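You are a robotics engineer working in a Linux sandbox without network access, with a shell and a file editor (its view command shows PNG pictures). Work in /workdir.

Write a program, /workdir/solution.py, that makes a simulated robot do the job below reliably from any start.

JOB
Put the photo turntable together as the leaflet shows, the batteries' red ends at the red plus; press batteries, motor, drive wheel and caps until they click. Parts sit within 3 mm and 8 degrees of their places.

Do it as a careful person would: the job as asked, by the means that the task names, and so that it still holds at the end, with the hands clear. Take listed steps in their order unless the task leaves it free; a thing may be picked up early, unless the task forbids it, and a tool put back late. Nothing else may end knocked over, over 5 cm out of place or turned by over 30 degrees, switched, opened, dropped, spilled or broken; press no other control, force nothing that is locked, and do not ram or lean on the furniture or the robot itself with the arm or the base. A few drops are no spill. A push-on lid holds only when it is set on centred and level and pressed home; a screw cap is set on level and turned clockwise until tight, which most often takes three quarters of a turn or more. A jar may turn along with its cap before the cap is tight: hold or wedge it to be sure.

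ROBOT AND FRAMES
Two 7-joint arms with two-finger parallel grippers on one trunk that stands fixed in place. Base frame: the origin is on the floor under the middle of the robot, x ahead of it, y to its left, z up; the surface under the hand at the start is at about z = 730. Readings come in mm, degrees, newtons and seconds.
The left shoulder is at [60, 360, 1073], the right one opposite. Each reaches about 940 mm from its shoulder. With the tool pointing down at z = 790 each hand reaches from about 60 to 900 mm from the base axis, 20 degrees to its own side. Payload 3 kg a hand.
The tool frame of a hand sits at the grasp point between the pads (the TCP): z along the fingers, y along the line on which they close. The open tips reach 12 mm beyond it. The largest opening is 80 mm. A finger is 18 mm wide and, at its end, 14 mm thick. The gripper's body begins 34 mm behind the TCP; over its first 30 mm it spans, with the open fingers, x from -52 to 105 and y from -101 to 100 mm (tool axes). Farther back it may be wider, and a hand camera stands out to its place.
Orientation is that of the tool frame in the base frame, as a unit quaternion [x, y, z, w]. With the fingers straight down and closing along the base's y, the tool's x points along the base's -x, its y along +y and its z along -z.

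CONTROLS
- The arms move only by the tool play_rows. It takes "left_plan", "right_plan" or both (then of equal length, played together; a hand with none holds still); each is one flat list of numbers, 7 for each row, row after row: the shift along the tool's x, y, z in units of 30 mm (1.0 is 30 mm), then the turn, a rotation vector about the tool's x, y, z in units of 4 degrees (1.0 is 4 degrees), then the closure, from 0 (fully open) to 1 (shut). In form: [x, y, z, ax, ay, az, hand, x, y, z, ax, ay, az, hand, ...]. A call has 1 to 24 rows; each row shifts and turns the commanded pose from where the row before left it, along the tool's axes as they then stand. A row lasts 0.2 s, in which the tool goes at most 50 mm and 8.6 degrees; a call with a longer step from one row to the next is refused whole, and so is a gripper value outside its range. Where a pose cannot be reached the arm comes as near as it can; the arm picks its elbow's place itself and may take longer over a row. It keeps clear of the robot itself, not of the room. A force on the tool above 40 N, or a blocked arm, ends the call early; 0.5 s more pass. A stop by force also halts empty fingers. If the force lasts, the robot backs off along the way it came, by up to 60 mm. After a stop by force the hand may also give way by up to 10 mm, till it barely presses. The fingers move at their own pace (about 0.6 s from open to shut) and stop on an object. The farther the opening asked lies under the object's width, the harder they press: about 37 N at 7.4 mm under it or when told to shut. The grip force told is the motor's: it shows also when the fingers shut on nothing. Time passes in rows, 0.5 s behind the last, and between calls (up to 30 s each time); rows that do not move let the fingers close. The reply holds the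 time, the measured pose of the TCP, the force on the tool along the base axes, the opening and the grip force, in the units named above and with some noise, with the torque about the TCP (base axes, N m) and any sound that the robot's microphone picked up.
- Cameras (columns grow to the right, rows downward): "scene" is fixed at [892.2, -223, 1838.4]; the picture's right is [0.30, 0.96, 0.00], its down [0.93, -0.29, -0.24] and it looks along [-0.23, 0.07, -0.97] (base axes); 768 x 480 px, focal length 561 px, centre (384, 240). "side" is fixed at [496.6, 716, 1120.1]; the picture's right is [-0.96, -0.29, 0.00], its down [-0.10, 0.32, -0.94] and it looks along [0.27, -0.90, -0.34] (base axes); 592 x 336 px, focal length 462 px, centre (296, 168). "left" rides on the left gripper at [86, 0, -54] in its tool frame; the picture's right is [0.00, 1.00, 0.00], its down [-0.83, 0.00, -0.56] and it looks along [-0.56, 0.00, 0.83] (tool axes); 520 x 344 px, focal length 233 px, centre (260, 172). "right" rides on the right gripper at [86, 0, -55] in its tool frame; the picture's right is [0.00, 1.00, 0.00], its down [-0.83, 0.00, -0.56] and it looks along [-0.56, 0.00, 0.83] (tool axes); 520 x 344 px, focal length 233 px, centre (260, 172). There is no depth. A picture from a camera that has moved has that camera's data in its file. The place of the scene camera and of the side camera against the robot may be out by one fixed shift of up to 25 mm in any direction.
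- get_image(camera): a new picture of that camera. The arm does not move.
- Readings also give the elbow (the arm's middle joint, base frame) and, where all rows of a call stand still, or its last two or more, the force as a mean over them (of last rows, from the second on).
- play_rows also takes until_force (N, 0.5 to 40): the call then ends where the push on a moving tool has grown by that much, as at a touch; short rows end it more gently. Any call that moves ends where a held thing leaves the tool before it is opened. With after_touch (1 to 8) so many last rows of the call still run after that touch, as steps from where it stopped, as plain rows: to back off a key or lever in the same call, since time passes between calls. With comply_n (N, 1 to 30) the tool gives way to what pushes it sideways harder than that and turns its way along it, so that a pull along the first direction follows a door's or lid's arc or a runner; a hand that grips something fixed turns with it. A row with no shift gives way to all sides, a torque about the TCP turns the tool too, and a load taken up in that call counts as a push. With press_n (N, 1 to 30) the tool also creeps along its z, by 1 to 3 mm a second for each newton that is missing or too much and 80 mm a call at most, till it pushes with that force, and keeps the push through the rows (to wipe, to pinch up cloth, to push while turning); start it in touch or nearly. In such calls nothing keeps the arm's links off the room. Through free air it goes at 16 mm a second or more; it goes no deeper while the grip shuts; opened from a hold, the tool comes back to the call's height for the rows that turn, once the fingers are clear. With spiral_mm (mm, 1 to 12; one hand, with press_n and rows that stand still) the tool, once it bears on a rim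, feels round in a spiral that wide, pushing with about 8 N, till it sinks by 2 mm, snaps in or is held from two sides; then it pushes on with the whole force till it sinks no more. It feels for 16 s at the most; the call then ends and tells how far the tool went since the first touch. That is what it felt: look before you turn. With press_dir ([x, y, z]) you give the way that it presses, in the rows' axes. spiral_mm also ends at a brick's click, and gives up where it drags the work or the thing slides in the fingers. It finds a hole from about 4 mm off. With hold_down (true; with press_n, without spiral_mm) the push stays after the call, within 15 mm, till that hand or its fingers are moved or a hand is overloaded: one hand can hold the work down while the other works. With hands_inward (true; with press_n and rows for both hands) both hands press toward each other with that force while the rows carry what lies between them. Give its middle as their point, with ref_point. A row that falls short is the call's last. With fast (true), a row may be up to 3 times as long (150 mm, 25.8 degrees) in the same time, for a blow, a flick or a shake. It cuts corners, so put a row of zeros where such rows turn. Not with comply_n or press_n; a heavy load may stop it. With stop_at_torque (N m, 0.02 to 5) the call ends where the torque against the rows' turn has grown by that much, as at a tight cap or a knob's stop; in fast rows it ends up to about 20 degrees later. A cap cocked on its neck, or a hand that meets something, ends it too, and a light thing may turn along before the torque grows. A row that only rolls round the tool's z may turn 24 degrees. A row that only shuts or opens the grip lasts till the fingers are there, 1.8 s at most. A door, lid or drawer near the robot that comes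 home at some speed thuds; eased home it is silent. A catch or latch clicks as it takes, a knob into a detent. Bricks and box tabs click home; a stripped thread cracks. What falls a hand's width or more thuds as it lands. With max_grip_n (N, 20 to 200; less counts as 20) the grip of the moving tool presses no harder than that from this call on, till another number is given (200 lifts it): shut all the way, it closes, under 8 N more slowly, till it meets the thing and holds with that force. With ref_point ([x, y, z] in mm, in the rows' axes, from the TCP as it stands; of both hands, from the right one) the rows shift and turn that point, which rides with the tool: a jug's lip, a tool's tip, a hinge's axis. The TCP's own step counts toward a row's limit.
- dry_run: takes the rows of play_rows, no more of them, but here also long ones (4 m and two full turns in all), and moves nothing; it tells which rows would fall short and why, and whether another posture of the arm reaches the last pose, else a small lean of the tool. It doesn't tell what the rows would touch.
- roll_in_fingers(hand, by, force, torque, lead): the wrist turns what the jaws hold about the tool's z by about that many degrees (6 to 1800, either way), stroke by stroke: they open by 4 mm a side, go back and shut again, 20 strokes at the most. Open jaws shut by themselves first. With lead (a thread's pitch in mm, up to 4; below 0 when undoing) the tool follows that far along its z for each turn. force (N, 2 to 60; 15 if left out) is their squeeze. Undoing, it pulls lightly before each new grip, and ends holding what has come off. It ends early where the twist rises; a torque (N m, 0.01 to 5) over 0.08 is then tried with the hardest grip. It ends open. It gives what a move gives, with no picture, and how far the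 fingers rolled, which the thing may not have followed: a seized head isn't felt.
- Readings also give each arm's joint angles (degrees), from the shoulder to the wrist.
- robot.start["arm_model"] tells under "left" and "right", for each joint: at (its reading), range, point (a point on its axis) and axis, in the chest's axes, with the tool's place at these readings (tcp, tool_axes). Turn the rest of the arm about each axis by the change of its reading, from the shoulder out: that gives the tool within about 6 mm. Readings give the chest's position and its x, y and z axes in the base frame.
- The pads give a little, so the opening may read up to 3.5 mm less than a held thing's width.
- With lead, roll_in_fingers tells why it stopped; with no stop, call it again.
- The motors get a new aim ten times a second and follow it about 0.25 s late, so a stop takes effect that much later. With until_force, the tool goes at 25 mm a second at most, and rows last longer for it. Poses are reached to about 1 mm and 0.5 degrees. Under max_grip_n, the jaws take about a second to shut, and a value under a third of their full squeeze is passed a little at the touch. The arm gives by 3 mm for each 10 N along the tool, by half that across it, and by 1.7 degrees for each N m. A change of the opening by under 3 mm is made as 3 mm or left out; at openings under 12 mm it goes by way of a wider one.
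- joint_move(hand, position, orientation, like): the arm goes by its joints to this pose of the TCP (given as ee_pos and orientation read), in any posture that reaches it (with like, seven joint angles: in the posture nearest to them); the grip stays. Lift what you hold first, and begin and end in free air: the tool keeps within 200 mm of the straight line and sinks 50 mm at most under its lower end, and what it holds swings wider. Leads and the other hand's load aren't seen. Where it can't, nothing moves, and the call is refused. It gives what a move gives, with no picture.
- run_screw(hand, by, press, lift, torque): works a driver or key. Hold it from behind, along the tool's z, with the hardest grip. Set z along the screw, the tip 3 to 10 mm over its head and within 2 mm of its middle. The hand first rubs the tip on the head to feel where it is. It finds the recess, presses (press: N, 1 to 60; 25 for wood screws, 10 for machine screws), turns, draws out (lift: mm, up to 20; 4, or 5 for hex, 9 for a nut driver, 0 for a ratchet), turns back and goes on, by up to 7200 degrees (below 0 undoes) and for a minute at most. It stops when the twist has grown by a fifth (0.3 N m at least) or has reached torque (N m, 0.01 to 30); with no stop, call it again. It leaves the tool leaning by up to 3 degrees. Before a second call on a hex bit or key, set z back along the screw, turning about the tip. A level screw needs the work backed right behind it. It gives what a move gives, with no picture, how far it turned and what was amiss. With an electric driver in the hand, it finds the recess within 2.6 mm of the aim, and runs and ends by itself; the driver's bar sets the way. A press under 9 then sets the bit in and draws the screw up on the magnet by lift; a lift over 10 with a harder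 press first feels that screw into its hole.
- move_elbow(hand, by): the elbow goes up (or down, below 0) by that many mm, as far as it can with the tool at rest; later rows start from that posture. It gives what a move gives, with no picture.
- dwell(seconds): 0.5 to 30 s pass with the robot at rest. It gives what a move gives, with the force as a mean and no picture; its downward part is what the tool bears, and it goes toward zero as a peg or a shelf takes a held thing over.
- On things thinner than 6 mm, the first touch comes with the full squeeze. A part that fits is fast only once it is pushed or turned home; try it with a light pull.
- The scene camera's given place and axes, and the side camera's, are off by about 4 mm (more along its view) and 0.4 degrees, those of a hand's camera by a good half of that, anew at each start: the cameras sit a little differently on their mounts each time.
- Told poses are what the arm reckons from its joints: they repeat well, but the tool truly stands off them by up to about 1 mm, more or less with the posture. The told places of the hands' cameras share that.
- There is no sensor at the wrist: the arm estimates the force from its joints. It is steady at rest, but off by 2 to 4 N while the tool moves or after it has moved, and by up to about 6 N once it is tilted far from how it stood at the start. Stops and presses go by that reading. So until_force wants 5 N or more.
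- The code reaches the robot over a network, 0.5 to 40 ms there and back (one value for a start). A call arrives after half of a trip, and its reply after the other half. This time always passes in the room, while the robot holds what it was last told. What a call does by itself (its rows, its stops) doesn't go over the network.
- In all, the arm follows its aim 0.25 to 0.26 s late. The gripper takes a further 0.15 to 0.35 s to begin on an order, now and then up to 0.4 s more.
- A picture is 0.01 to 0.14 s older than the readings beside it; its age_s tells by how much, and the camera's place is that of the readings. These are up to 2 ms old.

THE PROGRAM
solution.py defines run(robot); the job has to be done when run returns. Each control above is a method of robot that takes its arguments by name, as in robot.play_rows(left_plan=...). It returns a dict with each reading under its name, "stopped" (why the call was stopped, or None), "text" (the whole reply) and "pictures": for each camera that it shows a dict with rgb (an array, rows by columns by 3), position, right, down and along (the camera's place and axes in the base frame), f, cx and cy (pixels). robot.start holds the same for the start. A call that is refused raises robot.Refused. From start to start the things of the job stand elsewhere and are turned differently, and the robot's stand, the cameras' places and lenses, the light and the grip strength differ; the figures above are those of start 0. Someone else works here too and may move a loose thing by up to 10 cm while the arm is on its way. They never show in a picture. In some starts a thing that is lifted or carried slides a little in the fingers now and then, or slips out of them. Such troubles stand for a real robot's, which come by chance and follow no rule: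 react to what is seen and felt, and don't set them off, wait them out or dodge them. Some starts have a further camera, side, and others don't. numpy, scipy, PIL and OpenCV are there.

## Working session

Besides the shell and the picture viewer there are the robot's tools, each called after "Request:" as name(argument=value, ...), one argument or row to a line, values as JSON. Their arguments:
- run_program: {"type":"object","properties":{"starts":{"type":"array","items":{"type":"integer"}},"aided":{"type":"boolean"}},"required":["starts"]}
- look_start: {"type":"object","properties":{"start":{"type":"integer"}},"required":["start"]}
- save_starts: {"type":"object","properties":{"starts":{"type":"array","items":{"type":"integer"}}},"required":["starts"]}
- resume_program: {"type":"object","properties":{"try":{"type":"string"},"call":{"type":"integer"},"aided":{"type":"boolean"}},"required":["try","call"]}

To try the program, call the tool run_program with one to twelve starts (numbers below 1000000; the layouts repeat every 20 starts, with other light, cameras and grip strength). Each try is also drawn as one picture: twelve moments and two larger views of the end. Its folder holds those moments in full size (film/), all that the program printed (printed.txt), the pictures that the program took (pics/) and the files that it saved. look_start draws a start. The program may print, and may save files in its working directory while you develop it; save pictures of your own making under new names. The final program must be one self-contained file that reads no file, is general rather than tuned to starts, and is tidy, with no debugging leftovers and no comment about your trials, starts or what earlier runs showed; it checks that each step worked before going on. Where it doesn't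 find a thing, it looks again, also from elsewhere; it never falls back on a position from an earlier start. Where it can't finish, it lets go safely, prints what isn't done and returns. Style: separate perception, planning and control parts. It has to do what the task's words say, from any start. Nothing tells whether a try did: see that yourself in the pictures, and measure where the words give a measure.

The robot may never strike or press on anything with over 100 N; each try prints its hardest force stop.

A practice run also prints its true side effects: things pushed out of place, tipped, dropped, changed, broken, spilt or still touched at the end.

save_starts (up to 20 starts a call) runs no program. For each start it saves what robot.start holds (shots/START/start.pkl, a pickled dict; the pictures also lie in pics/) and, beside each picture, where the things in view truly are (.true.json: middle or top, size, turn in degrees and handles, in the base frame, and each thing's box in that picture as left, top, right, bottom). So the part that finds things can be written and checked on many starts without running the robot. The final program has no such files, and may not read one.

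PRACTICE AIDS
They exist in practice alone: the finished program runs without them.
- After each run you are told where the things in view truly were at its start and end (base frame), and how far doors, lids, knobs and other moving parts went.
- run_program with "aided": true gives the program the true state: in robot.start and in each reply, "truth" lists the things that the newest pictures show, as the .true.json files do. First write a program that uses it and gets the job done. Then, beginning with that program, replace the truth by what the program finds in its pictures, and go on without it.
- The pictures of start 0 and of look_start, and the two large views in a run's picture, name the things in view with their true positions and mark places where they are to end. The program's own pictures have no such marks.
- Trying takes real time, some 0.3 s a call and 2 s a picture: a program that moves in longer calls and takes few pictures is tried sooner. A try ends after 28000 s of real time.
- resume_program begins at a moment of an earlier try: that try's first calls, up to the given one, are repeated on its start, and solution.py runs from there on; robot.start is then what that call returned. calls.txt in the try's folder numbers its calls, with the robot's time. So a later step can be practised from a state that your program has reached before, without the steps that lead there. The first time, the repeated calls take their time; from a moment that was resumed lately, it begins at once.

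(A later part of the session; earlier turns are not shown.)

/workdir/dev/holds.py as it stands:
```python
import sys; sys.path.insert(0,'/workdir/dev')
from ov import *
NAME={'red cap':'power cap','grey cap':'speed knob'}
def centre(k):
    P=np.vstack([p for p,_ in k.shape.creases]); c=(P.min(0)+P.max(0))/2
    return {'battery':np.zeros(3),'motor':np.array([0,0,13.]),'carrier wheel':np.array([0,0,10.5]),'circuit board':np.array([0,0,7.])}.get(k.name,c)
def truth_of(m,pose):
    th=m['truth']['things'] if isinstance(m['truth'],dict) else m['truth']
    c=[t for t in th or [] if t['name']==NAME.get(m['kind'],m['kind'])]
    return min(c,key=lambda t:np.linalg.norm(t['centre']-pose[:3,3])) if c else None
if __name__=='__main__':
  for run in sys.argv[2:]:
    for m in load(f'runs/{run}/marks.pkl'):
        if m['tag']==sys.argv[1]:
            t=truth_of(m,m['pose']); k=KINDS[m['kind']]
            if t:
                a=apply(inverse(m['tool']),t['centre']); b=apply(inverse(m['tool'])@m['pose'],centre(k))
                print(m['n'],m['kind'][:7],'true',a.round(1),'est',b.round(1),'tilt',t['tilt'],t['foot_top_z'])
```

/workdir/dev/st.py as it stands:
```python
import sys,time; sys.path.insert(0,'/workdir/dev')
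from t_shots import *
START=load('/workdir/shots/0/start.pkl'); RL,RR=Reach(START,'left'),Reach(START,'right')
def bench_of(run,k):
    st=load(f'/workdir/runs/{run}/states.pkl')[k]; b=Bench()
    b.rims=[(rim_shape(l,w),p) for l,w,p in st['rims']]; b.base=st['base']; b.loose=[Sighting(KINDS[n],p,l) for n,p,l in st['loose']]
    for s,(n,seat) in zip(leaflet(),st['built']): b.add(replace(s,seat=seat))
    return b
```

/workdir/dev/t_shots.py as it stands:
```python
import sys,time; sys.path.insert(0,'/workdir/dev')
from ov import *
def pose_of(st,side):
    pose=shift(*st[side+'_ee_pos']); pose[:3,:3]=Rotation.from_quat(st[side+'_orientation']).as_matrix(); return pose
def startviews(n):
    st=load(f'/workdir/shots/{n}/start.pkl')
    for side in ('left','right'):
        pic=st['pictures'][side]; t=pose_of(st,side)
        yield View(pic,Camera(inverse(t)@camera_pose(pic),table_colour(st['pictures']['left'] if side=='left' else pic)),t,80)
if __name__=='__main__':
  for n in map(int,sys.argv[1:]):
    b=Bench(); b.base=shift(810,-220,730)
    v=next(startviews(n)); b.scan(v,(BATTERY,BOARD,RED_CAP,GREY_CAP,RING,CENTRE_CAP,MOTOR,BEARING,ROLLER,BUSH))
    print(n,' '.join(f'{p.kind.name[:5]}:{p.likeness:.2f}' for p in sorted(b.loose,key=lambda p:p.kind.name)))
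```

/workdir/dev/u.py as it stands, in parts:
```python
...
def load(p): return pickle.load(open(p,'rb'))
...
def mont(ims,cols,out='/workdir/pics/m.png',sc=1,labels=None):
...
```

Request:
run_program(
  starts=[400,401,402,403,404,405,406,407,408,409,410,411],
  aided=false,
)

```text
start 400: the program ran to its end; ended at 694 s after 503 calls; force stops 0; side effects: none; picture: runs/026_start400/film.png
truly, at the start (base frame, mm): turntable base middle [791.0, -207.0, 759.0], turned -91.0 degrees; roller middle [669.0, -355.0, 747.0], turned -90.0 degrees; roller middle [669.0, -407.0, 747.0], turned -90.0 degrees; roller middle [669.0, -459.0, 747.0], turned -90.0 degrees; roller middle [669.0, -511.0, 747.0], turned -90.0 degrees; roller middle [669.0, -563.0, 747.0], turned -90.0 degrees; roller middle [669.0, -615.0, 747.0], turned -90.0 degrees; circuit board middle [691.0, 55.0, 742.0], turned -91.0 degrees; brass bush middle [740.0, -360.0, 746.0], turned -90.0 degrees; thrust bearing middle [740.0, -425.0, 744.0], turned -90.0 degrees; carrier wheel middle [805.0, -553.0, 745.0], turned -90.0 degrees; platter ring middle [826.0, 163.0, 749.0], turned -91.0 degrees; battery middle [692.0, 210.0, 742.0], turned -91.0 degrees; battery middle [691.0, 130.0, 742.0], turned -91.0 degrees; motor middle [805.0, -360.0, 748.0], turned -90.0 degrees; drive wheel middle [817.0, -431.0, 739.0], turned 5.0 degrees
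truly, at the end (base frame, mm): turntable base middle [731.0, -204.0, 759.0], turned -89.0 degrees; roller middle [751.0, -133.0, 759.0], turned -90.0 degrees; roller middle [752.0, -275.0, 759.0], turned -89.0 degrees; roller middle [813.0, -239.0, 759.0], turned 151.0 degrees; roller middle [813.0, -168.0, 759.0], turned -150.0 degrees; roller middle [690.0, -241.0, 759.0], turned -150.0 degrees; roller middle [689.0, -169.0, 759.0], turned 151.0 degrees; circuit board middle [752.0, -166.0, 752.0], turned -90.0 degrees; brass bush middle [752.0, -204.0, 753.0], turned -44.0 degrees; thrust bearing middle [752.0, -204.0, 767.0], turned 1.0 degrees; carrier wheel middle [752.0, -205.0, 772.0], turned -89.0 degrees; platter ring middle [752.0, -204.0, 785.0], turned -90.0 degrees; battery middle [720.0, -205.0, 753.0], turned -89.0 degrees; battery middle [784.0, -204.0, 753.0], turned -89.0 degrees; motor middle [752.0, -240.0, 755.0], turned -89.0 degrees; drive wheel middle [752.0, -240.0, 765.0], turned 96.0 degrees
Trying again, as the grey cap is not where it was
The turntable is put together.

start 401: the program ran to its end; ended at 662 s after 491 calls; force stops 0; side effects: none; picture: runs/026_start401/film.png
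truly, at the start (base frame, mm): turntable base middle [795.0, -205.0, 759.0], turned -90.0 degrees; roller middle [667.0, -357.0, 747.0], turned -93.0 degrees; roller middle [665.0, -409.0, 747.0], turned -93.0 degrees; roller middle [662.0, -461.0, 747.0], turned -93.0 degrees; roller middle [659.0, -512.0, 747.0], turned -93.0 degrees; roller middle [656.0, -564.0, 747.0], turned -93.0 degrees; roller middle [653.0, -616.0, 747.0], turned -93.0 degrees; circuit board middle [686.0, 44.0, 742.0], turned -92.0 degrees; brass bush middle [739.0, -366.0, 746.0], turned -93.0 degrees; thrust bearing middle [735.0, -431.0, 744.0], turned -93.0 degrees; carrier wheel middle [811.0, -581.0, 745.0], turned 22.0 degrees; platter ring middle [824.0, 149.0, 749.0], turned -92.0 degrees; battery middle [691.0, 199.0, 742.0], turned -92.0 degrees; battery middle [688.0, 119.0, 742.0], turned -92.0 degrees; motor middle [803.0, -369.0, 748.0], turned -93.0 degrees; drive wheel middle [835.0, -428.0, 739.0], turned -57.0 degrees
truly, at the end (base frame, mm): turntable base middle [731.0, -207.0, 759.0], turned -92.0 degrees; roller middle [812.0, -245.0, 759.0], turned 148.0 degrees; roller middle [751.0, -279.0, 759.0], turned -92.0 degrees; roller middle [815.0, -174.0, 759.0], turned -151.0 degrees; roller middle [754.0, -138.0, 759.0], turned -92.0 degrees; roller middle [689.0, -242.0, 759.0], turned -152.0 degrees; roller middle [691.0, -171.0, 759.0], turned 148.0 degrees; circuit board middle [753.0, -170.0, 752.0], turned -91.0 degrees; brass bush middle [752.0, -207.0, 753.0], turned -49.0 degrees; thrust bearing middle [753.0, -208.0, 767.0], turned -4.0 degrees; carrier wheel middle [752.0, -208.0, 772.0], turned 28.0 degrees; platter ring middle [752.0, -208.0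, 785.0], turned -123.0 degrees; battery middle [720.0, -207.0, 753.0], turned -92.0 degrees; battery middle [784.0, -208.0, 753.0], turned -92.0 degrees; motor middle [751.0, -244.0, 755.0], turned -95.0 degrees; drive wheel middle [751.0, -244.0, 765.0], turned 30.0 degrees
The turntable is put together.

start 402: the program ran to its end; ended at 693 s after 512 calls; force stops 0; side effects: none; picture: runs/026_start402/film.png
truly, at the start (base frame, mm): turntable base middle [785.0, -200.0, 759.0], turned -90.0 degrees; roller middle [669.0, -355.0, 747.0], turned -90.0 degrees; roller middle [669.0, -407.0, 747.0], turned -90.0 degrees; roller middle [669.0, -459.0, 747.0], turned -90.0 degrees; roller middle [669.0, -511.0, 747.0], turned -90.0 degrees; roller middle [669.0, -563.0, 747.0], turned -90.0 degrees; roller middle [669.0, -615.0, 747.0], turned -90.0 degrees; circuit board middle [675.0, 44.0, 742.0], turned -92.0 degrees; brass bush middle [740.0, -360.0, 746.0], turned -90.0 degrees; thrust bearing middle [740.0, -425.0, 744.0], turned -90.0 degrees; carrier wheel middle [828.0, -557.0, 745.0], turned -74.0 degrees; platter ring middle [833.0, 157.0, 749.0], turned 81.0 degrees; battery middle [679.0, 199.0, 742.0], turned -92.0 degrees; battery middle [677.0, 119.0, 742.0], turned -92.0 degrees; motor middle [805.0, -360.0, 748.0], turned -90.0 degrees; drive wheel middle [843.0, -420.0, 739.0], turned 119.0 degrees
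truly, at the end (base frame, mm): turntable base middle [732.0, -201.0, 759.0], turned -92.0 degrees; roller middle [755.0, -131.0, 759.0], turned -92.0 degrees; roller middle [751.0, -273.0, 759.0], turned -92.0 degrees; roller middle [812.0, -238.0, 759.0], turned 149.0 degrees; roller middle [814.0, -168.0, 759.0], turned -151.0 degrees; roller middle [689.0, -236.0, 759.0], turned -151.0 degrees; roller middle [692.0, -164.0, 759.0], turned 149.0 degrees; circuit board middle [754.0, -163.0, 752.0], turned -92.0 degrees; brass bush middle [753.0, -201.0, 753.0], turned -47.0 degrees; thrust bearing middle [753.0, -201.0, 767.0], turned 10.0 degrees; carrier wheel middle [752.0, -201.0, 772.0], turned -92.0 degrees; platter ring middle [752.0, -201.0, 785.0], turned 65.0 degrees; battery middle [721.0, -200.0, 753.0], turned -92.0 degrees; battery middle [785.0, -202.0, 753.0], turned -92.0 degrees; motor middle [751.0, -237.0, 755.0], turned -92.0 degrees; drive wheel middle [751.0, -237.0, 765.0], turned -153.0 degrees
Trying again, as the circuit board has slid in the fingers
The turntable is put together.

start 403: the program ran to its end; ended at 683 s after 510 calls; force stops 0; side effects: none; picture: runs/026_start403/film.png
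truly, at the start (base frame, mm): turntable base middle [785.0, -200.0, 759.0], turned -90.0 degrees; roller middle [672.0, -351.0, 747.0], turned -91.0 degrees; roller middle [672.0, -403.0, 747.0], turned -91.0 degrees; roller middle [671.0, -455.0, 747.0], turned -91.0 degrees; roller middle [670.0, -507.0, 747.0], turned -91.0 degrees; roller middle [669.0, -559.0, 747.0], turned -91.0 degrees; roller middle [668.0, -611.0, 747.0], turned -91.0 degrees; circuit board middle [675.0, 57.0, 742.0], turned -92.0 degrees; brass bush middle [744.0, -357.0, 746.0], turned -91.0 degrees; thrust bearing middle [743.0, -422.0, 744.0], turned -91.0 degrees; carrier wheel middle [838.0, -588.0, 745.0], turned -133.0 degrees; platter ring middle [811.0, 162.0, 749.0], turned -92.0 degrees; battery middle [679.0, 212.0, 742.0], turned -92.0 degrees; battery middle [676.0, 132.0, 742.0], turned -92.0 degrees; motor middle [809.0, -358.0, 748.0], turned -91.0 degrees; drive wheel middle [808.0, -423.0, 739.0], turned -91.0 degrees
truly, at the end (base frame, mm): turntable base middle [733.0, -201.0, 759.0], turned -91.0 degrees; roller middle [755.0, -131.0, 759.0], turned -91.0 degrees; roller middle [752.0, -272.0, 759.0], turned -92.0 degrees; roller middle [815.0, -239.0, 759.0], turned 148.0 degrees; roller middle [817.0, -167.0, 759.0], turned -151.0 degrees; roller middle [691.0, -236.0, 759.0], turned -151.0 degrees; roller middle [693.0, -165.0, 759.0], turned 149.0 degrees; circuit board middle [755.0, -164.0, 752.0], turned -91.0 degrees; brass bush middle [754.0, -202.0, 753.0], turned -47.0 degrees; thrust bearing middle [754.0, -201.0, 767.0], turned -3.0 degrees; carrier wheel middle [754.0, -201.0, 772.0], turned -91.0 degrees; platter ring middle [754.0, -201.0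, 785.0], turned -95.0 degrees; battery middle [722.0, -201.0, 753.0], turned -92.0 degrees; battery middle [786.0, -202.0, 753.0], turned -92.0 degrees; motor middle [753.0, -237.0, 755.0], turned -92.0 degrees; drive wheel middle [753.0, -237.0, 765.0], turned -3.0 degrees
Trying again, as the carrier wheel has slid in the fingers
The turntable is put together.

start 404: the program ran to its end; ended at 662 s after 492 calls; force stops 0; side effects: none; picture: runs/026_start404/film.png
truly, at the start (base frame, mm): turntable base middle [785.0, -200.0, 759.0], turned -90.0 degrees; roller middle [663.0, -351.0, 747.0], turned -95.0 degrees; roller middle [658.0, -403.0, 747.0], turned -95.0 degrees; roller middle [654.0, -454.0, 747.0], turned -95.0 degrees; roller middle [650.0, -506.0, 747.0], turned -95.0 degrees; roller middle [646.0, -558.0, 747.0], turned -95.0 degrees; roller middle [642.0, -610.0, 747.0], turned -95.0 degrees; circuit board middle [671.0, 50.0, 742.0], turned -94.0 degrees; brass bush middle [734.0, -362.0, 746.0], turned -95.0 degrees; thrust bearing middle [728.0, -426.0, 744.0], turned -95.0 degrees; carrier wheel middle [802.0, -579.0, 745.0], turned 118.0 degrees; platter ring middle [849.0, 159.0, 749.0], turned 34.0 degrees; battery middle [680.0, 205.0, 742.0], turned -94.0 degrees; battery middle [675.0, 125.0, 742.0], turned -94.0 degrees; motor middle [798.0, -367.0, 748.0], turned -95.0 degrees; drive wheel middle [793.0, -432.0, 739.0], turned -95.0 degrees
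truly, at the end (base frame, mm): turntable base middle [731.0, -197.0, 759.0], turned -89.0 degrees; roller middle [750.0, -126.0, 759.0], turned -88.0 degrees; roller middle [753.0, -267.0, 759.0], turned -88.0 degrees; roller middle [813.0, -160.0, 759.0], turned -149.0 degrees; roller middle [814.0, -231.0, 759.0], turned 152.0 degrees; roller middle [691.0, -235.0, 759.0], turned -149.0 degrees; roller middle [690.0, -164.0, 759.0], turned 152.0 degrees; circuit board middle [751.0, -159.0, 752.0], turned -88.0 degrees; brass bush middle [752.0, -197.0, 753.0], turned -48.0 degrees; thrust bearing middle [752.0, -197.0, 767.0], turned -3.0 degrees; carrier wheel middle [752.0, -196.0, 772.0], turned 151.0 degrees; platter ring middle [751.0, -197.0, 785.0], turned 110.0 degrees; battery middle [720.0, -198.0, 753.0], turned -88.0 degrees; battery middle [784.0, -196.0, 753.0], turned -89.0 degrees; motor middle [753.0, -233.0, 755.0], turned -33.0 degrees; drive wheel middle [753.0, -233.0, 765.0], turned -3.0 degrees
The turntable is put together.

start 405: the program ran to its end; ended at 703 s after 518 calls; force stops 0; side effects: none; picture: runs/026_start405/film.png
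truly, at the start (base frame, mm): turntable base middle [785.0, -200.0, 759.0], turned -90.0 degrees; roller middle [669.0, -355.0, 747.0], turned -90.0 degrees; roller middle [669.0, -407.0, 747.0], turned -90.0 degrees; roller middle [669.0, -459.0, 747.0], turned -90.0 degrees; roller middle [669.0, -511.0, 747.0], turned -90.0 degrees; roller middle [669.0, -563.0, 747.0], turned -90.0 degrees; roller middle [669.0, -615.0, 747.0], turned -90.0 degrees; circuit board middle [670.0, 40.0, 742.0], turned -90.0 degrees; brass bush middle [740.0, -360.0, 746.0], turned -90.0 degrees; thrust bearing middle [740.0, -425.0, 744.0], turned -90.0 degrees; carrier wheel middle [805.0, -553.0, 745.0], turned -90.0 degrees; platter ring middle [847.0, 126.0, 749.0], turned 172.0 degrees; battery middle [668.0, 195.0, 742.0], turned -90.0 degrees; battery middle [668.0, 115.0, 742.0], turned -90.0 degrees; motor middle [805.0, -360.0, 748.0], turned -90.0 degrees; drive wheel middle [840.0, -419.0, 739.0], turned 83.0 degrees
truly, at the end (base frame, mm): turntable base middle [731.0, -198.0, 759.0], turned -89.0 degrees; roller middle [814.0, -233.0, 759.0], turned 150.0 degrees; roller middle [752.0, -269.0, 759.0], turned -89.0 degrees; roller middle [751.0, -127.0, 759.0], turned -90.0 degrees; roller middle [812.0, -162.0, 759.0], turned -150.0 degrees; roller middle [690.0, -235.0, 759.0], turned -149.0 degrees; roller middle [689.0, -163.0, 759.0], turned 151.0 degrees; circuit board middle [751.0, -160.0, 752.0], turned -90.0 degrees; brass bush middle [751.0, -198.0, 753.0], turned -44.0 degrees; thrust bearing middle [751.0, -198.0, 767.0], turned 1.0 degrees; carrier wheel middle [752.0, -198.0, 772.0], turned -89.0 degrees; platter ring middle [751.0, -198.0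, 785.0], turned -97.0 degrees; battery middle [720.0, -198.0, 753.0], turned -90.0 degrees; battery middle [784.0, -198.0, 753.0], turned -89.0 degrees; motor middle [752.0, -234.0, 755.0], turned -90.0 degrees; drive wheel middle [752.0, -234.0, 765.0], turned 174.0 degrees
Trying again, as the roller has slid in the fingers
Trying again, as the brass bush is not where it was
The turntable is put together.

start 406: the program ran to its end; ended at 709 s after 506 calls; force stops 0; side effects: none; picture: runs/026_start406/film.png
truly, at the start (base frame, mm): turntable base middle [785.0, -200.0, 759.0], turned -90.0 degrees; roller middle [669.0, -355.0, 747.0], turned -90.0 degrees; roller middle [669.0, -407.0, 747.0], turned -90.0 degrees; roller middle [669.0, -459.0, 747.0], turned -90.0 degrees; roller middle [669.0, -511.0, 747.0], turned -90.0 degrees; roller middle [669.0, -563.0, 747.0], turned -90.0 degrees; roller middle [669.0, -615.0, 747.0], turned -90.0 degrees; circuit board middle [688.0, 48.0, 742.0], turned -93.0 degrees; brass bush middle [740.0, -360.0, 746.0], turned -90.0 degrees; thrust bearing middle [740.0, -425.0, 744.0], turned -90.0 degrees; carrier wheel middle [805.0, -553.0, 745.0], turned -90.0 degrees; platter ring middle [826.0, 152.0, 749.0], turned -93.0 degrees; battery middle [694.0, 203.0, 742.0], turned -93.0 degrees; battery middle [690.0, 123.0, 742.0], turned -93.0 degrees; motor middle [805.0, -360.0, 748.0], turned -90.0 degrees; drive wheel middle [805.0, -425.0, 739.0], turned -90.0 degrees
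truly, at the end (base frame, mm): turntable base middle [733.0, -198.0, 759.0], turned -90.0 degrees; roller middle [753.0, -128.0, 759.0], turned -90.0 degrees; roller middle [754.0, -270.0, 759.0], turned -90.0 degrees; roller middle [814.0, -233.0, 759.0], turned 150.0 degrees; roller middle [815.0, -162.0, 759.0], turned -150.0 degrees; roller middle [692.0, -235.0, 759.0], turned -149.0 degrees; roller middle [692.0, -164.0, 759.0], turned 151.0 degrees; circuit board middle [754.0, -160.0, 752.0], turned -89.0 degrees; brass bush middle [754.0, -198.0, 753.0], turned -45.0 degrees; thrust bearing middle [753.0, -198.0, 767.0], turned 1.0 degrees; carrier wheel middle [753.0, -198.0, 772.0], turned -90.0 degrees; platter ring middle [754.0, -199.0, 785.0], turned -92.0 degrees; battery middle [722.0, -199.0, 753.0], turned -89.0 degrees; battery middle [786.0, -198.0, 753.0], turned -89.0 degrees; motor middle [754.0, -234.0, 755.0], turned -90.0 degrees; drive wheel middle [754.0, -234.0, 765.0], turned 0.0 degrees
Trying again, as the circuit board is not where it was
The turntable is put together.

start 407: the program ran to its end; ended at 823 s after 556 calls; force stops 0; side effects: none; picture: runs/026_start407/film.png
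truly, at the start (base frame, mm): turntable base middle [785.0, -200.0, 759.0], turned -90.0 degrees; roller middle [669.0, -355.0, 747.0], turned -90.0 degrees; roller middle [669.0, -407.0, 747.0], turned -90.0 degrees; roller middle [669.0, -459.0, 747.0], turned -90.0 degrees; roller middle [669.0, -511.0, 747.0], turned -90.0 degrees; roller middle [669.0, -563.0, 747.0], turned -90.0 degrees; roller middle [669.0, -615.0, 747.0], turned -90.0 degrees; circuit board middle [695.0, 35.0, 742.0], turned -87.0 degrees; brass bush middle [740.0, -360.0, 746.0], turned -90.0 degrees; thrust bearing middle [740.0, -425.0, 744.0], turned -90.0 degrees; carrier wheel middle [829.0, -577.0, 745.0], turned -179.0 degrees; platter ring middle [822.0, 152.0, 749.0], turned -87.0 degrees; battery middle [685.0, 190.0, 742.0], turned -87.0 degrees; battery middle [689.0, 110.0, 742.0], turned -87.0 degrees; motor middle [805.0, -360.0, 748.0], turned -90.0 degrees; drive wheel middle [839.0, -423.0, 739.0], turned -166.0 degrees
truly, at the end (base frame, mm): turntable base middle [734.0, -196.0, 759.0], turned -89.0 degrees; roller middle [816.0, -231.0, 759.0], turned 151.0 degrees; roller middle [753.0, -125.0, 759.0], turned -89.0 degrees; roller middle [755.0, -268.0, 759.0], turned -89.0 degrees; roller middle [815.0, -161.0, 759.0], turned -149.0 degrees; roller middle [692.0, -161.0, 759.0], turned 151.0 degrees; roller middle [693.0, -233.0, 759.0], turned -149.0 degrees; circuit board middle [754.0, -158.0, 752.0], turned -90.0 degrees; brass bush middle [754.0, -196.0, 753.0], turned -44.0 degrees; thrust bearing middle [754.0, -196.0, 767.0], turned 1.0 degrees; carrier wheel middle [755.0, -197.0, 772.0], turned 150.0 degrees; platter ring middle [755.0, -196.0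, 785.0], turned -70.0 degrees; battery middle [786.0, -196.0, 753.0], turned -90.0 degrees; battery middle [723.0, -197.0, 753.0], turned -89.0 degrees; motor middle [755.0, -232.0, 755.0], turned -147.0 degrees; drive wheel middle [755.0, -232.0, 765.0], turned -66.0 degrees
Trying again, as the motor is not where it was
The turntable is put together.

start 408: the program ran to its end; ended at 628 s after 469 calls; force stops 0; side effects: none; picture: runs/026_start408/film.png
truly, at the start (base frame, mm): turntable base middle [778.0, -256.0, 759.0], turned -92.0 degrees; roller middle [630.0, -419.0, 747.0], turned -86.0 degrees; roller middle [634.0, -471.0, 747.0], turned -86.0 degrees; roller middle [637.0, -523.0, 747.0], turned -86.0 degrees; roller middle [640.0, -575.0, 747.0], turned -86.0 degrees; roller middle [644.0, -627.0, 747.0], turned -86.0 degrees; roller middle [647.0, -679.0, 747.0], turned -86.0 degrees; circuit board middle [686.0, -12.0, 742.0], turned -87.0 degrees; brass bush middle [702.0, -420.0, 746.0], turned -86.0 degrees; thrust bearing middle [706.0, -485.0, 744.0], turned -86.0 degrees; carrier wheel middle [757.0, -618.0, 745.0], turned -177.0 degrees; platter ring middle [813.0, 105.0, 749.0], turned -87.0 degrees; battery middle [676.0, 143.0, 742.0], turned -87.0 degrees; battery middle [681.0, 63.0, 742.0], turned -87.0 degrees; motor middle [767.0, -416.0, 748.0], turned -86.0 degrees; drive wheel middle [810.0, -483.0, 739.0], turned 134.0 degrees
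truly, at the end (base frame, mm): turntable base middle [741.0, -253.0, 759.0], turned -90.0 degrees; roller middle [762.0, -183.0, 759.0], turned -90.0 degrees; roller middle [823.0, -218.0, 759.0], turned -151.0 degrees; roller middle [699.0, -288.0, 759.0], turned -150.0 degrees; roller middle [700.0, -217.0, 759.0], turned 150.0 degrees; roller middle [761.0, -324.0, 759.0], turned -90.0 degrees; roller middle [822.0, -288.0, 759.0], turned 150.0 degrees; circuit board middle [762.0, -215.0, 752.0], turned -90.0 degrees; brass bush middle [762.0, -253.0, 753.0], turned -43.0 degrees; thrust bearing middle [762.0, -252.0, 767.0], turned 3.0 degrees; carrier wheel middle [761.0, -253.0, 772.0], turned 150.0 degrees; platter ring middle [762.0, -253.0, 785.0], turned -83.0 degrees; battery middle [730.0, -253.0, 753.0], turned -90.0 degrees; battery middle [794.0, -253.0, 753.0], turned -91.0 degrees; motor middle [761.0, -289.0, 755.0], turned -86.0 degrees; drive wheel middle [761.0, -289.0, 765.0], turned -136.0 degrees
The turntable is put together.

start 409: the program ran to its end; ended at 649 s after 488 calls; force stops 0; side effects: none; picture: runs/026_start409/film.png
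truly, at the start (base frame, mm): turntable base middle [785.0, -200.0, 759.0], turned -90.0 degrees; roller middle [669.0, -355.0, 747.0], turned -90.0 degrees; roller middle [669.0, -407.0, 747.0], turned -90.0 degrees; roller middle [669.0, -459.0, 747.0], turned -90.0 degrees; roller middle [669.0, -511.0, 747.0], turned -90.0 degrees; roller middle [669.0, -563.0, 747.0], turned -90.0 degrees; roller middle [669.0, -615.0, 747.0], turned -90.0 degrees; circuit board middle [684.0, 36.0, 742.0], turned -86.0 degrees; brass bush middle [740.0, -360.0, 746.0], turned -90.0 degrees; thrust bearing middle [740.0, -425.0, 744.0], turned -90.0 degrees; carrier wheel middle [805.0, -553.0, 745.0], turned -90.0 degrees; platter ring middle [833.0, 159.0, 749.0], turned 110.0 degrees; battery middle [670.0, 191.0, 742.0], turned -86.0 degrees; battery middle [676.0, 111.0, 742.0], turned -86.0 degrees; motor middle [805.0, -360.0, 748.0], turned -90.0 degrees; drive wheel middle [848.0, -426.0, 739.0], turned 127.0 degrees
truly, at the end (base frame, mm): turntable base middle [728.0, -198.0, 759.0], turned -89.0 degrees; roller middle [750.0, -268.0, 759.0], turned -90.0 degrees; roller middle [688.0, -234.0, 759.0], turned -149.0 degrees; circuit board middle [749.0, -160.0, 752.0], turned -89.0 degrees; brass bush middle [749.0, -197.0, 753.0], turned -44.0 degrees; thrust bearing middle [749.0, -197.0, 767.0], turned 1.0 degrees; carrier wheel middle [749.0, -198.0, 772.0], turned -89.0 degrees; platter ring middle [749.0, -198.0, 785.0], turned 96.0 degrees; battery middle [717.0, -198.0, 753.0], turned -89.0 degrees; battery middle [781.0, -198.0, 753.0], turned -89.0 degrees; motor middle [749.0, -234.0, 755.0], turned -89.0 degrees; drive wheel middle [749.0, -234.0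, 765.0], turned -142.0 degrees; centre cap middle [749.0, -198.0, 788.0], turned -98.0 degrees; speed knob middle [637.0, -179.0, 749.0], turned -85.0 degrees; power cap middle [637.0, -221.0, 749.0], turned -85.0 degrees; roller tray middle [766.0, -485.0, 741.0], turned -90.0 degrees
The turntable is put together.

start 410: the program ran to its end; ended at 697 s after 519 calls; force stops 0; side effects: none; picture: runs/026_start410/film.png
truly, at the start (base frame, mm): turntable base middle [789.0, -195.0, 759.0], turned -92.0 degrees; roller middle [646.0, -363.0, 747.0], turned -88.0 degrees; roller middle [647.0, -415.0, 747.0], turned -88.0 degrees; roller middle [649.0, -467.0, 747.0], turned -88.0 degrees; roller middle [651.0, -519.0, 747.0], turned -88.0 degrees; roller middle [653.0, -571.0, 747.0], turned -88.0 degrees; roller middle [655.0, -623.0, 747.0], turned -88.0 degrees; circuit board middle [681.0, 54.0, 742.0], turned -91.0 degrees; brass bush middle [717.0, -366.0, 746.0], turned -88.0 degrees; thrust bearing middle [720.0, -431.0, 744.0], turned -88.0 degrees; carrier wheel middle [799.0, -550.0, 745.0], turned 5.0 degrees; platter ring middle [815.0, 162.0, 749.0], turned -91.0 degrees; battery middle [681.0, 209.0, 742.0], turned -91.0 degrees; battery middle [680.0, 129.0, 742.0], turned -91.0 degrees; motor middle [782.0, -363.0, 748.0], turned -88.0 degrees; drive wheel middle [822.0, -427.0, 739.0], turned 178.0 degrees
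truly, at the end (base frame, mm): turntable base middle [730.0, -193.0, 759.0], turned -93.0 degrees; roller middle [754.0, -124.0, 759.0], turned -93.0 degrees; roller middle [809.0, -233.0, 759.0], turned 147.0 degrees; roller middle [814.0, -162.0, 759.0], turned -154.0 degrees; roller middle [691.0, -155.0, 759.0], turned 147.0 degrees; roller middle [687.0, -226.0, 759.0], turned -153.0 degrees; roller middle [747.0, -265.0, 759.0], turned -94.0 degrees; circuit board middle [752.0, -156.0, 752.0], turned -93.0 degrees; brass bush middle [750.0, -194.0, 753.0], turned -46.0 degrees; thrust bearing middle [750.0, -193.0, 767.0], turned -1.0 degrees; carrier wheel middle [751.0, -194.0, 772.0], turned 26.0 degrees; platter ring middle [750.0, -193.0, 785.0], turned -124.0 degrees; battery middle [718.0, -192.0, 753.0], turned -94.0 degrees; battery middle [782.0, -196.0, 753.0], turned -93.0 degrees; motor middle [748.0, -230.0, 755.0], turned -91.0 degrees; drive wheel middle [748.0, -230.0, 765.0], turned -95.0 degrees
Trying again, as the carrier wheel is stuck above its seat
The turntable is put together.

start 411: the program ran to its end; ended at 1370 s after 667 calls; force stops 0; side effects: none; picture: runs/026_start411/film.png
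truly, at the start (base frame, mm): turntable base middle [781.0, -201.0, 759.0], turned -92.0 degrees; roller middle [667.0, -349.0, 747.0], turned -90.0 degrees; roller middle [667.0, -401.0, 747.0], turned -90.0 degrees; roller middle [666.0, -453.0, 747.0], turned -90.0 degrees; roller middle [666.0, -505.0, 747.0], turned -90.0 degrees; roller middle [666.0, -557.0, 747.0], turned -90.0 degrees; roller middle [665.0, -609.0, 747.0], turned -90.0 degrees; circuit board middle [696.0, 36.0, 742.0], turned -89.0 degrees; brass bush middle [738.0, -354.0, 746.0], turned -90.0 degrees; thrust bearing middle [738.0, -419.0, 744.0], turned -90.0 degrees; carrier wheel middle [810.0, -587.0, 745.0], turned 44.0 degrees; platter ring middle [849.0, 155.0, 749.0], turned 13.0 degrees; battery middle [692.0, 191.0, 742.0], turned -89.0 degrees; battery middle [693.0, 111.0, 742.0], turned -89.0 degrees; motor middle [803.0, -355.0, 748.0], turned -90.0 degrees; drive wheel middle [835.0, -441.0, 739.0], turned 91.0 degrees
truly, at the end (base frame, mm): turntable base middle [729.0, -200.0, 759.0], turned -92.0 degrees; roller middle [810.0, -238.0, 759.0], turned 148.0 degrees; roller middle [746.0, -271.0, 759.0], turned -92.0 degrees; roller middle [813.0, -168.0, 759.0], turned -152.0 degrees; roller middle [752.0, -130.0, 759.0], turned -93.0 degrees; roller middle [686.0, -234.0, 759.0], turned -152.0 degrees; roller middle [689.0, -163.0, 759.0], turned 148.0 degrees; circuit board middle [750.0, -163.0, 752.0], turned -92.0 degrees; brass bush middle [750.0, -200.0, 753.0], turned -5.0 degrees; thrust bearing middle [749.0, -200.0, 767.0], turned -98.0 degrees; carrier wheel middle [749.0, -200.0, 772.0], turned 28.0 degrees; platter ring middle [748.0, -156.0,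 790.0], turned -42.0 degrees; battery middle [717.0, -199.0, 753.0], turned -93.0 degrees; battery middle [781.0, -202.0, 753.0], turned -93.0 degrees; motor middle [748.0, -236.0, 755.0], turned -93.0 degrees; drive wheel middle [748.0, -236.0, 765.0], turned 179.0 degrees
Trying again, as the battery slipped out of the fingers
Trying again, as the brass bush slipped out of the fingers
Trying again, as the brass bush may have settled anyhow
Trying again, as the brass bush may have settled anyhow
Trying again, as the thrust bearing is not where it was
Trying again, as the platter ring slipped out of the fingers
Trying again, as the platter ring was not found
Trying again, as the platter ring was not found
Giving up, as the platter ring was not found. Not built in: platter ring, centre cap.
```

View /workdir/runs/026_start411/film.png

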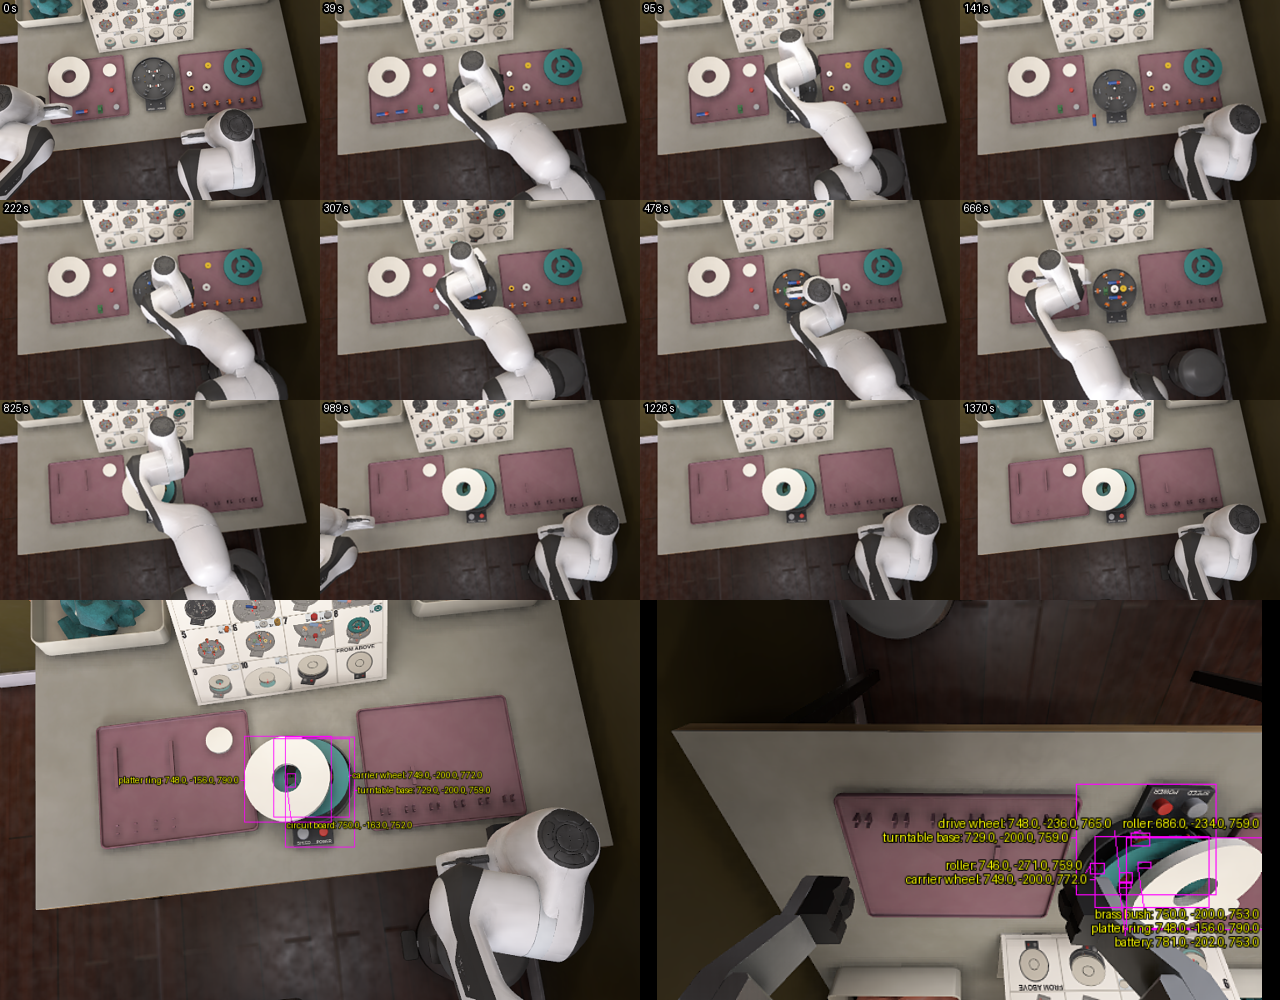

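```bash
cd /workdir; cp solution.py dev/final_v4.py; ls runs/026_start411 runs/026_start411/pics | tail -60; tail -80 runs/026_start411/calls.txt | cut -c1-200
```

```text
657_right.json
657_right.png
659_right.json
659_right.png
661_right.json
661_right.png
663_right.json
663_right.png
666_right.json
666_right.png
668_right.json
668_right.png
670_right.json
670_right.png
672_right.json
672_right.png
674_right.json
674_right.png
676_right.json
676_right.png
678_right.json
678_right.png
680_right.json
680_right.png
683_right.json
683_right.png
685_right.json
685_right.png
687_right.json
687_right.png
689_right.json
689_right.png
692_left.json
692_left.png
694_left.json
694_left.png
698_right.json
698_right.png
700_right.json
700_right.png
703_left.json
703_left.png
705_left.json
705_left.png
708_right.json
708_right.png
710_right.json
710_right.png
714_left.json
714_left.png
716_left.json
716_left.png
719_right.json
719_right.png
721_right.json
721_right.png
724_left.json
724_left.png
726_left.json
726_left.png
588 969.2 s get_image
589 989.2 s play_rows
590 989.2 s get_image
591 992.5 s play_rows
592 992.5 s get_image
593 1015.3 s play_rows
594 1018.2 s play_rows
595 1018.2 s get_image
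596 1021.6 s play_rows
597 1021.6 s get_image
598 1042.3 s play_rows
599 1042.3 s get_image
600 1045.7 s play_rows
601 1045.7 s get_image
602 1067.8 s play_rows
603 1067.9 s get_image
604 1069.5 s play_rows
605 1069.5 s get_image
606 1072.9 s play_rows
607 1072.9 s get_image
608 1099.8 s play_rows
609 1099.8 s get_image
610 1103.2 s play_rows
611 1103.2 s get_image
612 1109.1 s play_rows
613 1109.1 s get_image
614 1112.5 s play_rows
615 1112.5 s get_image
616 1139.5 s play_rows
617 1139.5 s get_image
618 1142.8 s play_rows
619 1142.8 s get_image
620 1148.7 s play_rows
621 1148.7 s get_image
622 1152.1 s play_rows
623 1152.1 s get_image
624 1157.8 s play_rows
625 1157.8 s get_image
626 1161.2 s play_rows
627 1161.2 s get_image
628 1187.8 s play_rows
629 1187.8 s get_image
630 1191.1 s play_rows
631 1191.2 s get_image
632 1204.1 s play_rows
633 1207.8 s play_rows
634 1207.8 s get_image
635 1211.1 s play_rows
636 1211.1 s get_image
637 1226.2 s play_rows
638 1228.1 s play_rows
639 1228.1 s get_image
640 1231.5 s play_rows
641 1231.5 s get_image
642 1243.9 s play_rows
643 1247.4 s play_rows
644 1247.4 s get_image
645 1250.8 s play_rows
646 1250.8 s get_image
647 1268.0 s play_rows
648 1271.0 s play_rows
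649 1271.0 s get_image
650 1274.3 s play_rows
651 1274.3 s get_image
652 1293.8 s play_rows
653 1296.7 s play_rows
654 1296.7 s get_image
655 1300.1 s play_rows
656 1300.1 s get_image
657 1318.1 s play_rows
658 1320.4 s play_rows
659 1320.4 s get_image
660 1323.8 s play_rows
661 1323.8 s get_image
662 1343.3 s play_rows
663 1345.6 s play_rows
664 1345.6 s get_image
665 1349.0 s play_rows
666 1349.0 s get_image
667 1370.5 s play_rows
```

```bash
cd /workdir; ls -la --time-style=full-iso runs/026_start4*/printed.txt | awk '{print $7,$9}'; sed -n 535,575p runs/026_start411/calls.txt | cut -c1-160; ls runs/026_start411/pics | grep png | tail -75 | head -30 | tr '\n' ' '; cat dev/pm.py; cat dev/hunts.py
```

```text
13:37:37.678213955 runs/026_start400/printed.txt
13:35:09.406208536 runs/026_start401/printed.txt
13:37:16.842213193 runs/026_start402/printed.txt
13:36:59.786212570 runs/026_start403/printed.txt
13:36:09.602210736 runs/026_start404/printed.txt
13:37:06.762212825 runs/026_start405/printed.txt
13:36:58.646212528 runs/026_start406/printed.txt
13:42:09.702223897 runs/026_start407/printed.txt
13:35:48.690209972 runs/026_start408/printed.txt
13:36:30.334211494 runs/026_start409/printed.txt
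13:36:39.222211818 runs/026_start410/printed.txt
14:01:53.298267157 runs/026_start411/printed.txt
535 767.2 s play_rows
536 771.1 s play_rows
537 775.4 s play_rows
538 775.4 s get_image
539 777.0 s play_rows
540 779.3 s play_rows
541 779.3 s get_image
542 780.1 s play_rows
543 780.8 s play_rows
544 782.1 s play_rows
545 783.7 s play_rows
546 784.6 s play_rows
547 788.1 s play_rows
548 789.9 s play_rows
549 791.2 s play_rows
550 791.2 s get_image
551 794.6 s play_rows
552 794.6 s get_image
553 821.8 s play_rows
554 821.8 s get_image
555 825.1 s play_rows
556 825.1 s get_image
557 848.4 s play_rows
558 848.4 s get_image
559 851.8 s play_rows
560 851.8 s get_image
561 857.4 s play_rows
562 857.4 s get_image
563 860.8 s play_rows
564 860.8 s get_image
565 885.1 s play_rows
566 888.9 s play_rows
567 890.0 s play_rows
568 890.0 s get_image
569 893.3 s play_rows
570 893.3 s get_image
571 907.9 s play_rows
572 907.9 s get_image
573 911.2 s play_rows
574 911.2 s get_image
575 928.1 s play_rows
481_right.png 484_right.png 491_right.png 499_right.png 501_right.png 505_right.png 512_right.png 521_right.png 523_right.png 526_right.png 533_right.png 543_right.png 545_right.png 548_right.png 556_right.png 564_right.png 569_left.png 571_left.png 574_left.png 581_left.png 588_right.png 591_right.png 601_right.png 603_right.png 605_right.png 608_right.png 610_right.png 612_right.png 614_right.png 616_right.png import sys; sys.path.insert(0,'/workdir/dev')
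from u import *
import glob
# pm.py RUN cols idx... (idx: k-th picture taken by the program; negative from the end)
fs=[f for f in sorted(glob.glob(f'/workdir/runs/{sys.argv[1]}/pics/*.png'),key=lambda f:int(f.split('/')[-1].split('_')[0])) if '/000_' not in f]
sel=[fs[int(i)] for i in sys.argv[3:]]
mont([gam(np.array(Image.open(f).convert('RGB')),0.75) for f in sel],int(sys.argv[2]),labels=[f.split('/')[-1][:-4] for f in sel])
exec(open('/workdir/dev/st.py').read())
import glob,pickle,re
from holds import NAME,centre
def things(m): return (m['truth']['things'] if isinstance(m['truth'],dict) else m['truth']) or []
def cases(pat):
    out=[]
    for d in sorted(glob.glob(f'/workdir/runs/{pat}*')):
        run=d.split('/')[-1]; A=load(d+'/marks.pkl'); M=[m for m in A if m['tag'] in('hunt','close')]; seen=[]
        for a,b in zip(M[::2],M[1::2]):
            if a['step']<0: continue
            bench=bench_of(run,a['step']); k=KINDS[a['kind']]; span=120 if a['tag']=='hunt' else 14
            place=(a['tool']@shift(-0.33*span))[:3,3] if span>30 else apply(a['pose'],k.middle); true=None
            for t in things(a):
                if t['name']!=NAME.get(k.name,k.name): continue
                c=np.array(t['centre'])
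                if np.abs(c-place)[:2].max()>span or c[2]<700: continue
                known=[bench.base@s.seat for s in bench.built if s.kind is k]+[p.pose for p in bench.loose if p.kind is k]
                if any(np.linalg.norm(apply(p,centre(k))-c)<7 for p in known): continue
                true=t
            c=np.array(true['centre']) if true else place
            if any(kk is k and np.linalg.norm(cc-c)<(3 if true else 30) and sp==span for kk,cc,sp in seen): continue
            if not true and (span>30 or not any(t['name']==NAME.get(k.name,k.name) for t in things(a)) and k.name in('red cap','grey cap','centre cap')): continue
            seen.append((k,c,span)); out.append(dict(run=run,a=a,b=b,place=place,span=span,true=true))
    return out
def show(c,pose=None,size=200):
    k=KINDS[c['a']['kind']]; ims=[]
    for m in (c['a'],c['b']):
        v=mk(m); ce=np.array(c['true']['centre']); p=v.project(ce); h=max(28,1.5*k.radius*v.focal/np.linalg.norm(ce-v.eye)); s=size/2/h
        im=cv2.warpAffine(gam(v.raw[0]['rgb'],.7),np.array([[s,0,size/2-s*p[0]+s*.5-.5],[0,s,size/2-s*p[1]+s*.5-.5]]),(size,size),flags=cv2.INTER_CUBIC)
        if pose is not None:
            for q in (v.project(apply(pose,v.edges(k.shape,pose)[0]))-p)*s+size/2: cv2.circle(im,tuple(((q-.5)*8).astype(int)),7,(0,255,0),-1,cv2.LINE_AA,3)
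        ims.append(im)
    return ims
def setup(c):
    k=KINDS[c['a']['kind']]; b=bench_of(c['run'],c['a']['step'])
    th=[np.array(t['centre']) for t in things(c['a']) if t['name']==NAME.get(k.name,k.name)]
    b.loose=[p for p in b.loose if p.kind is not k or any(np.linalg.norm(apply(p.pose,centre(k))-x)<7 for x in th)]
    vs=[mk(c['a']),mk(c['b'])]
    if b.on_base(shift(*c['place'])): b.follow_base(vs[0],span=12)
    return k,b,th,vs
def evaluate(c):
    k,b,th,vs=setup(c); ce=np.array(c['true']['centre']) if c['true'] else np.zeros(3)
    t=time.time(); allp=b.strays(k,vs,c['place'],c['span']); t=time.time()-t
    err=lambda p:np.linalg.norm(apply(p.pose,centre(k))-ce); tol=3.5 if c['span']<30 else 10
    good=max((p for p in allp if err(p)<tol),key=lambda p:p.likeness,default=None)
    bad=max((p for p in allp if min([np.linalg.norm(apply(p.pose,centre(k))-x) for x in th]+[99])>=tol),key=lambda p:p.likeness,default=None)
    return good and (good.pose,good.likeness,err(good)),bad and (bad.pose,bad.likeness,err(bad)),t
if __name__=='__main__':
    if sys.argv[1]=='make':
        C=sum((cases(p) for p in sys.argv[2:]),[]); pickle.dump(C,open('/tmp/cases.pkl','wb')); print(len(C))
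    else:
        from multiprocessing import Pool
        C=load('/tmp/cases.pkl'); idx=[int(a) for a in sys.argv[2:]] or range(len(C))
        R=Pool(2).map(evaluate,[C[i] for i in idx],1); pickle.dump(dict(zip(idx,R)),open('/tmp/res.pkl','wb')); ok={}
        for i,(g,b,t) in zip(idx,R):
            c=C[i]; k=KINDS[c['a']['kind']]; gs,bs=g[1] if g else 0,b[1] if b else 0
            if (gs>max(bs+0.05,0.46 if c['span']<30 else 0.33) if c['true'] else bs<0.45) and sys.argv[1]!='all':
                if c['span']<30 and c['true']: ok.setdefault(k.name[:5],[]).append(round(float(gs),2))
                continue
            print(i,c['run'][-3:],k.name,c['span'],np.array(c['true']['centre']).astype(int) if c['true'] else '-',f'good {gs:.2f} t{k.tilt(g[0]) if g else 0:.0f} bad {bs:.2f}',b[0][:3,3].round() if b else '',f'{t:.0f}s')
        print({k:sorted(v) for k,v in ok.items()})
```

```bash
cd /workdir; cat dev/st.py; cat runs/026_start411/pics/601_right.json; echo; cat > dev/off.py <<'E'
exec(open('/workdir/dev/st.py').read())
import json
from PIL import Image
def pic(run,name):
    d=json.load(open(f'/workdir/runs/{run}/pics/{name}.json')); d['rgb']=np.array(Image.open(f'/workdir/runs/{run}/pics/{name}.png').convert('RGB')); return d
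E
python3 - <<'E'
exec(open('/workdir/dev/off.py').read())
mont([gam(pic('026_start411',n)['rgb'],0.9) for n in ['601_right','603_right','605_right','608_right','610_right','612_right']],2)
E
```

```text
import sys,time; sys.path.insert(0,'/workdir/dev')
from t_shots import *
START=load('/workdir/shots/0/start.pkl'); RL,RR=Reach(START,'left'),Reach(START,'right')
def bench_of(run,k):
    st=load(f'/workdir/runs/{run}/states.pkl')[k]; b=Bench()
    b.rims=[(rim_shape(l,w),p) for l,w,p in st['rims']]; b.base=st['base']; b.loose=[Sighting(KINDS[n],p,l) for n,p,l in st['loose']]
    for s,(n,seat) in zip(leaflet(),st['built']): b.add(replace(s,seat=seat))
    return b
{"position": [626.9, -141.6, 955.5], "right": [0.0004, 1.0, 0.0012], "down": [0.8269, -0.001, 0.5624], "along": [0.5624, 0.0008, -0.8269], "f": 233.3, "cx": 260.0, "cy": 172.0, "age_s": 0.021}
```

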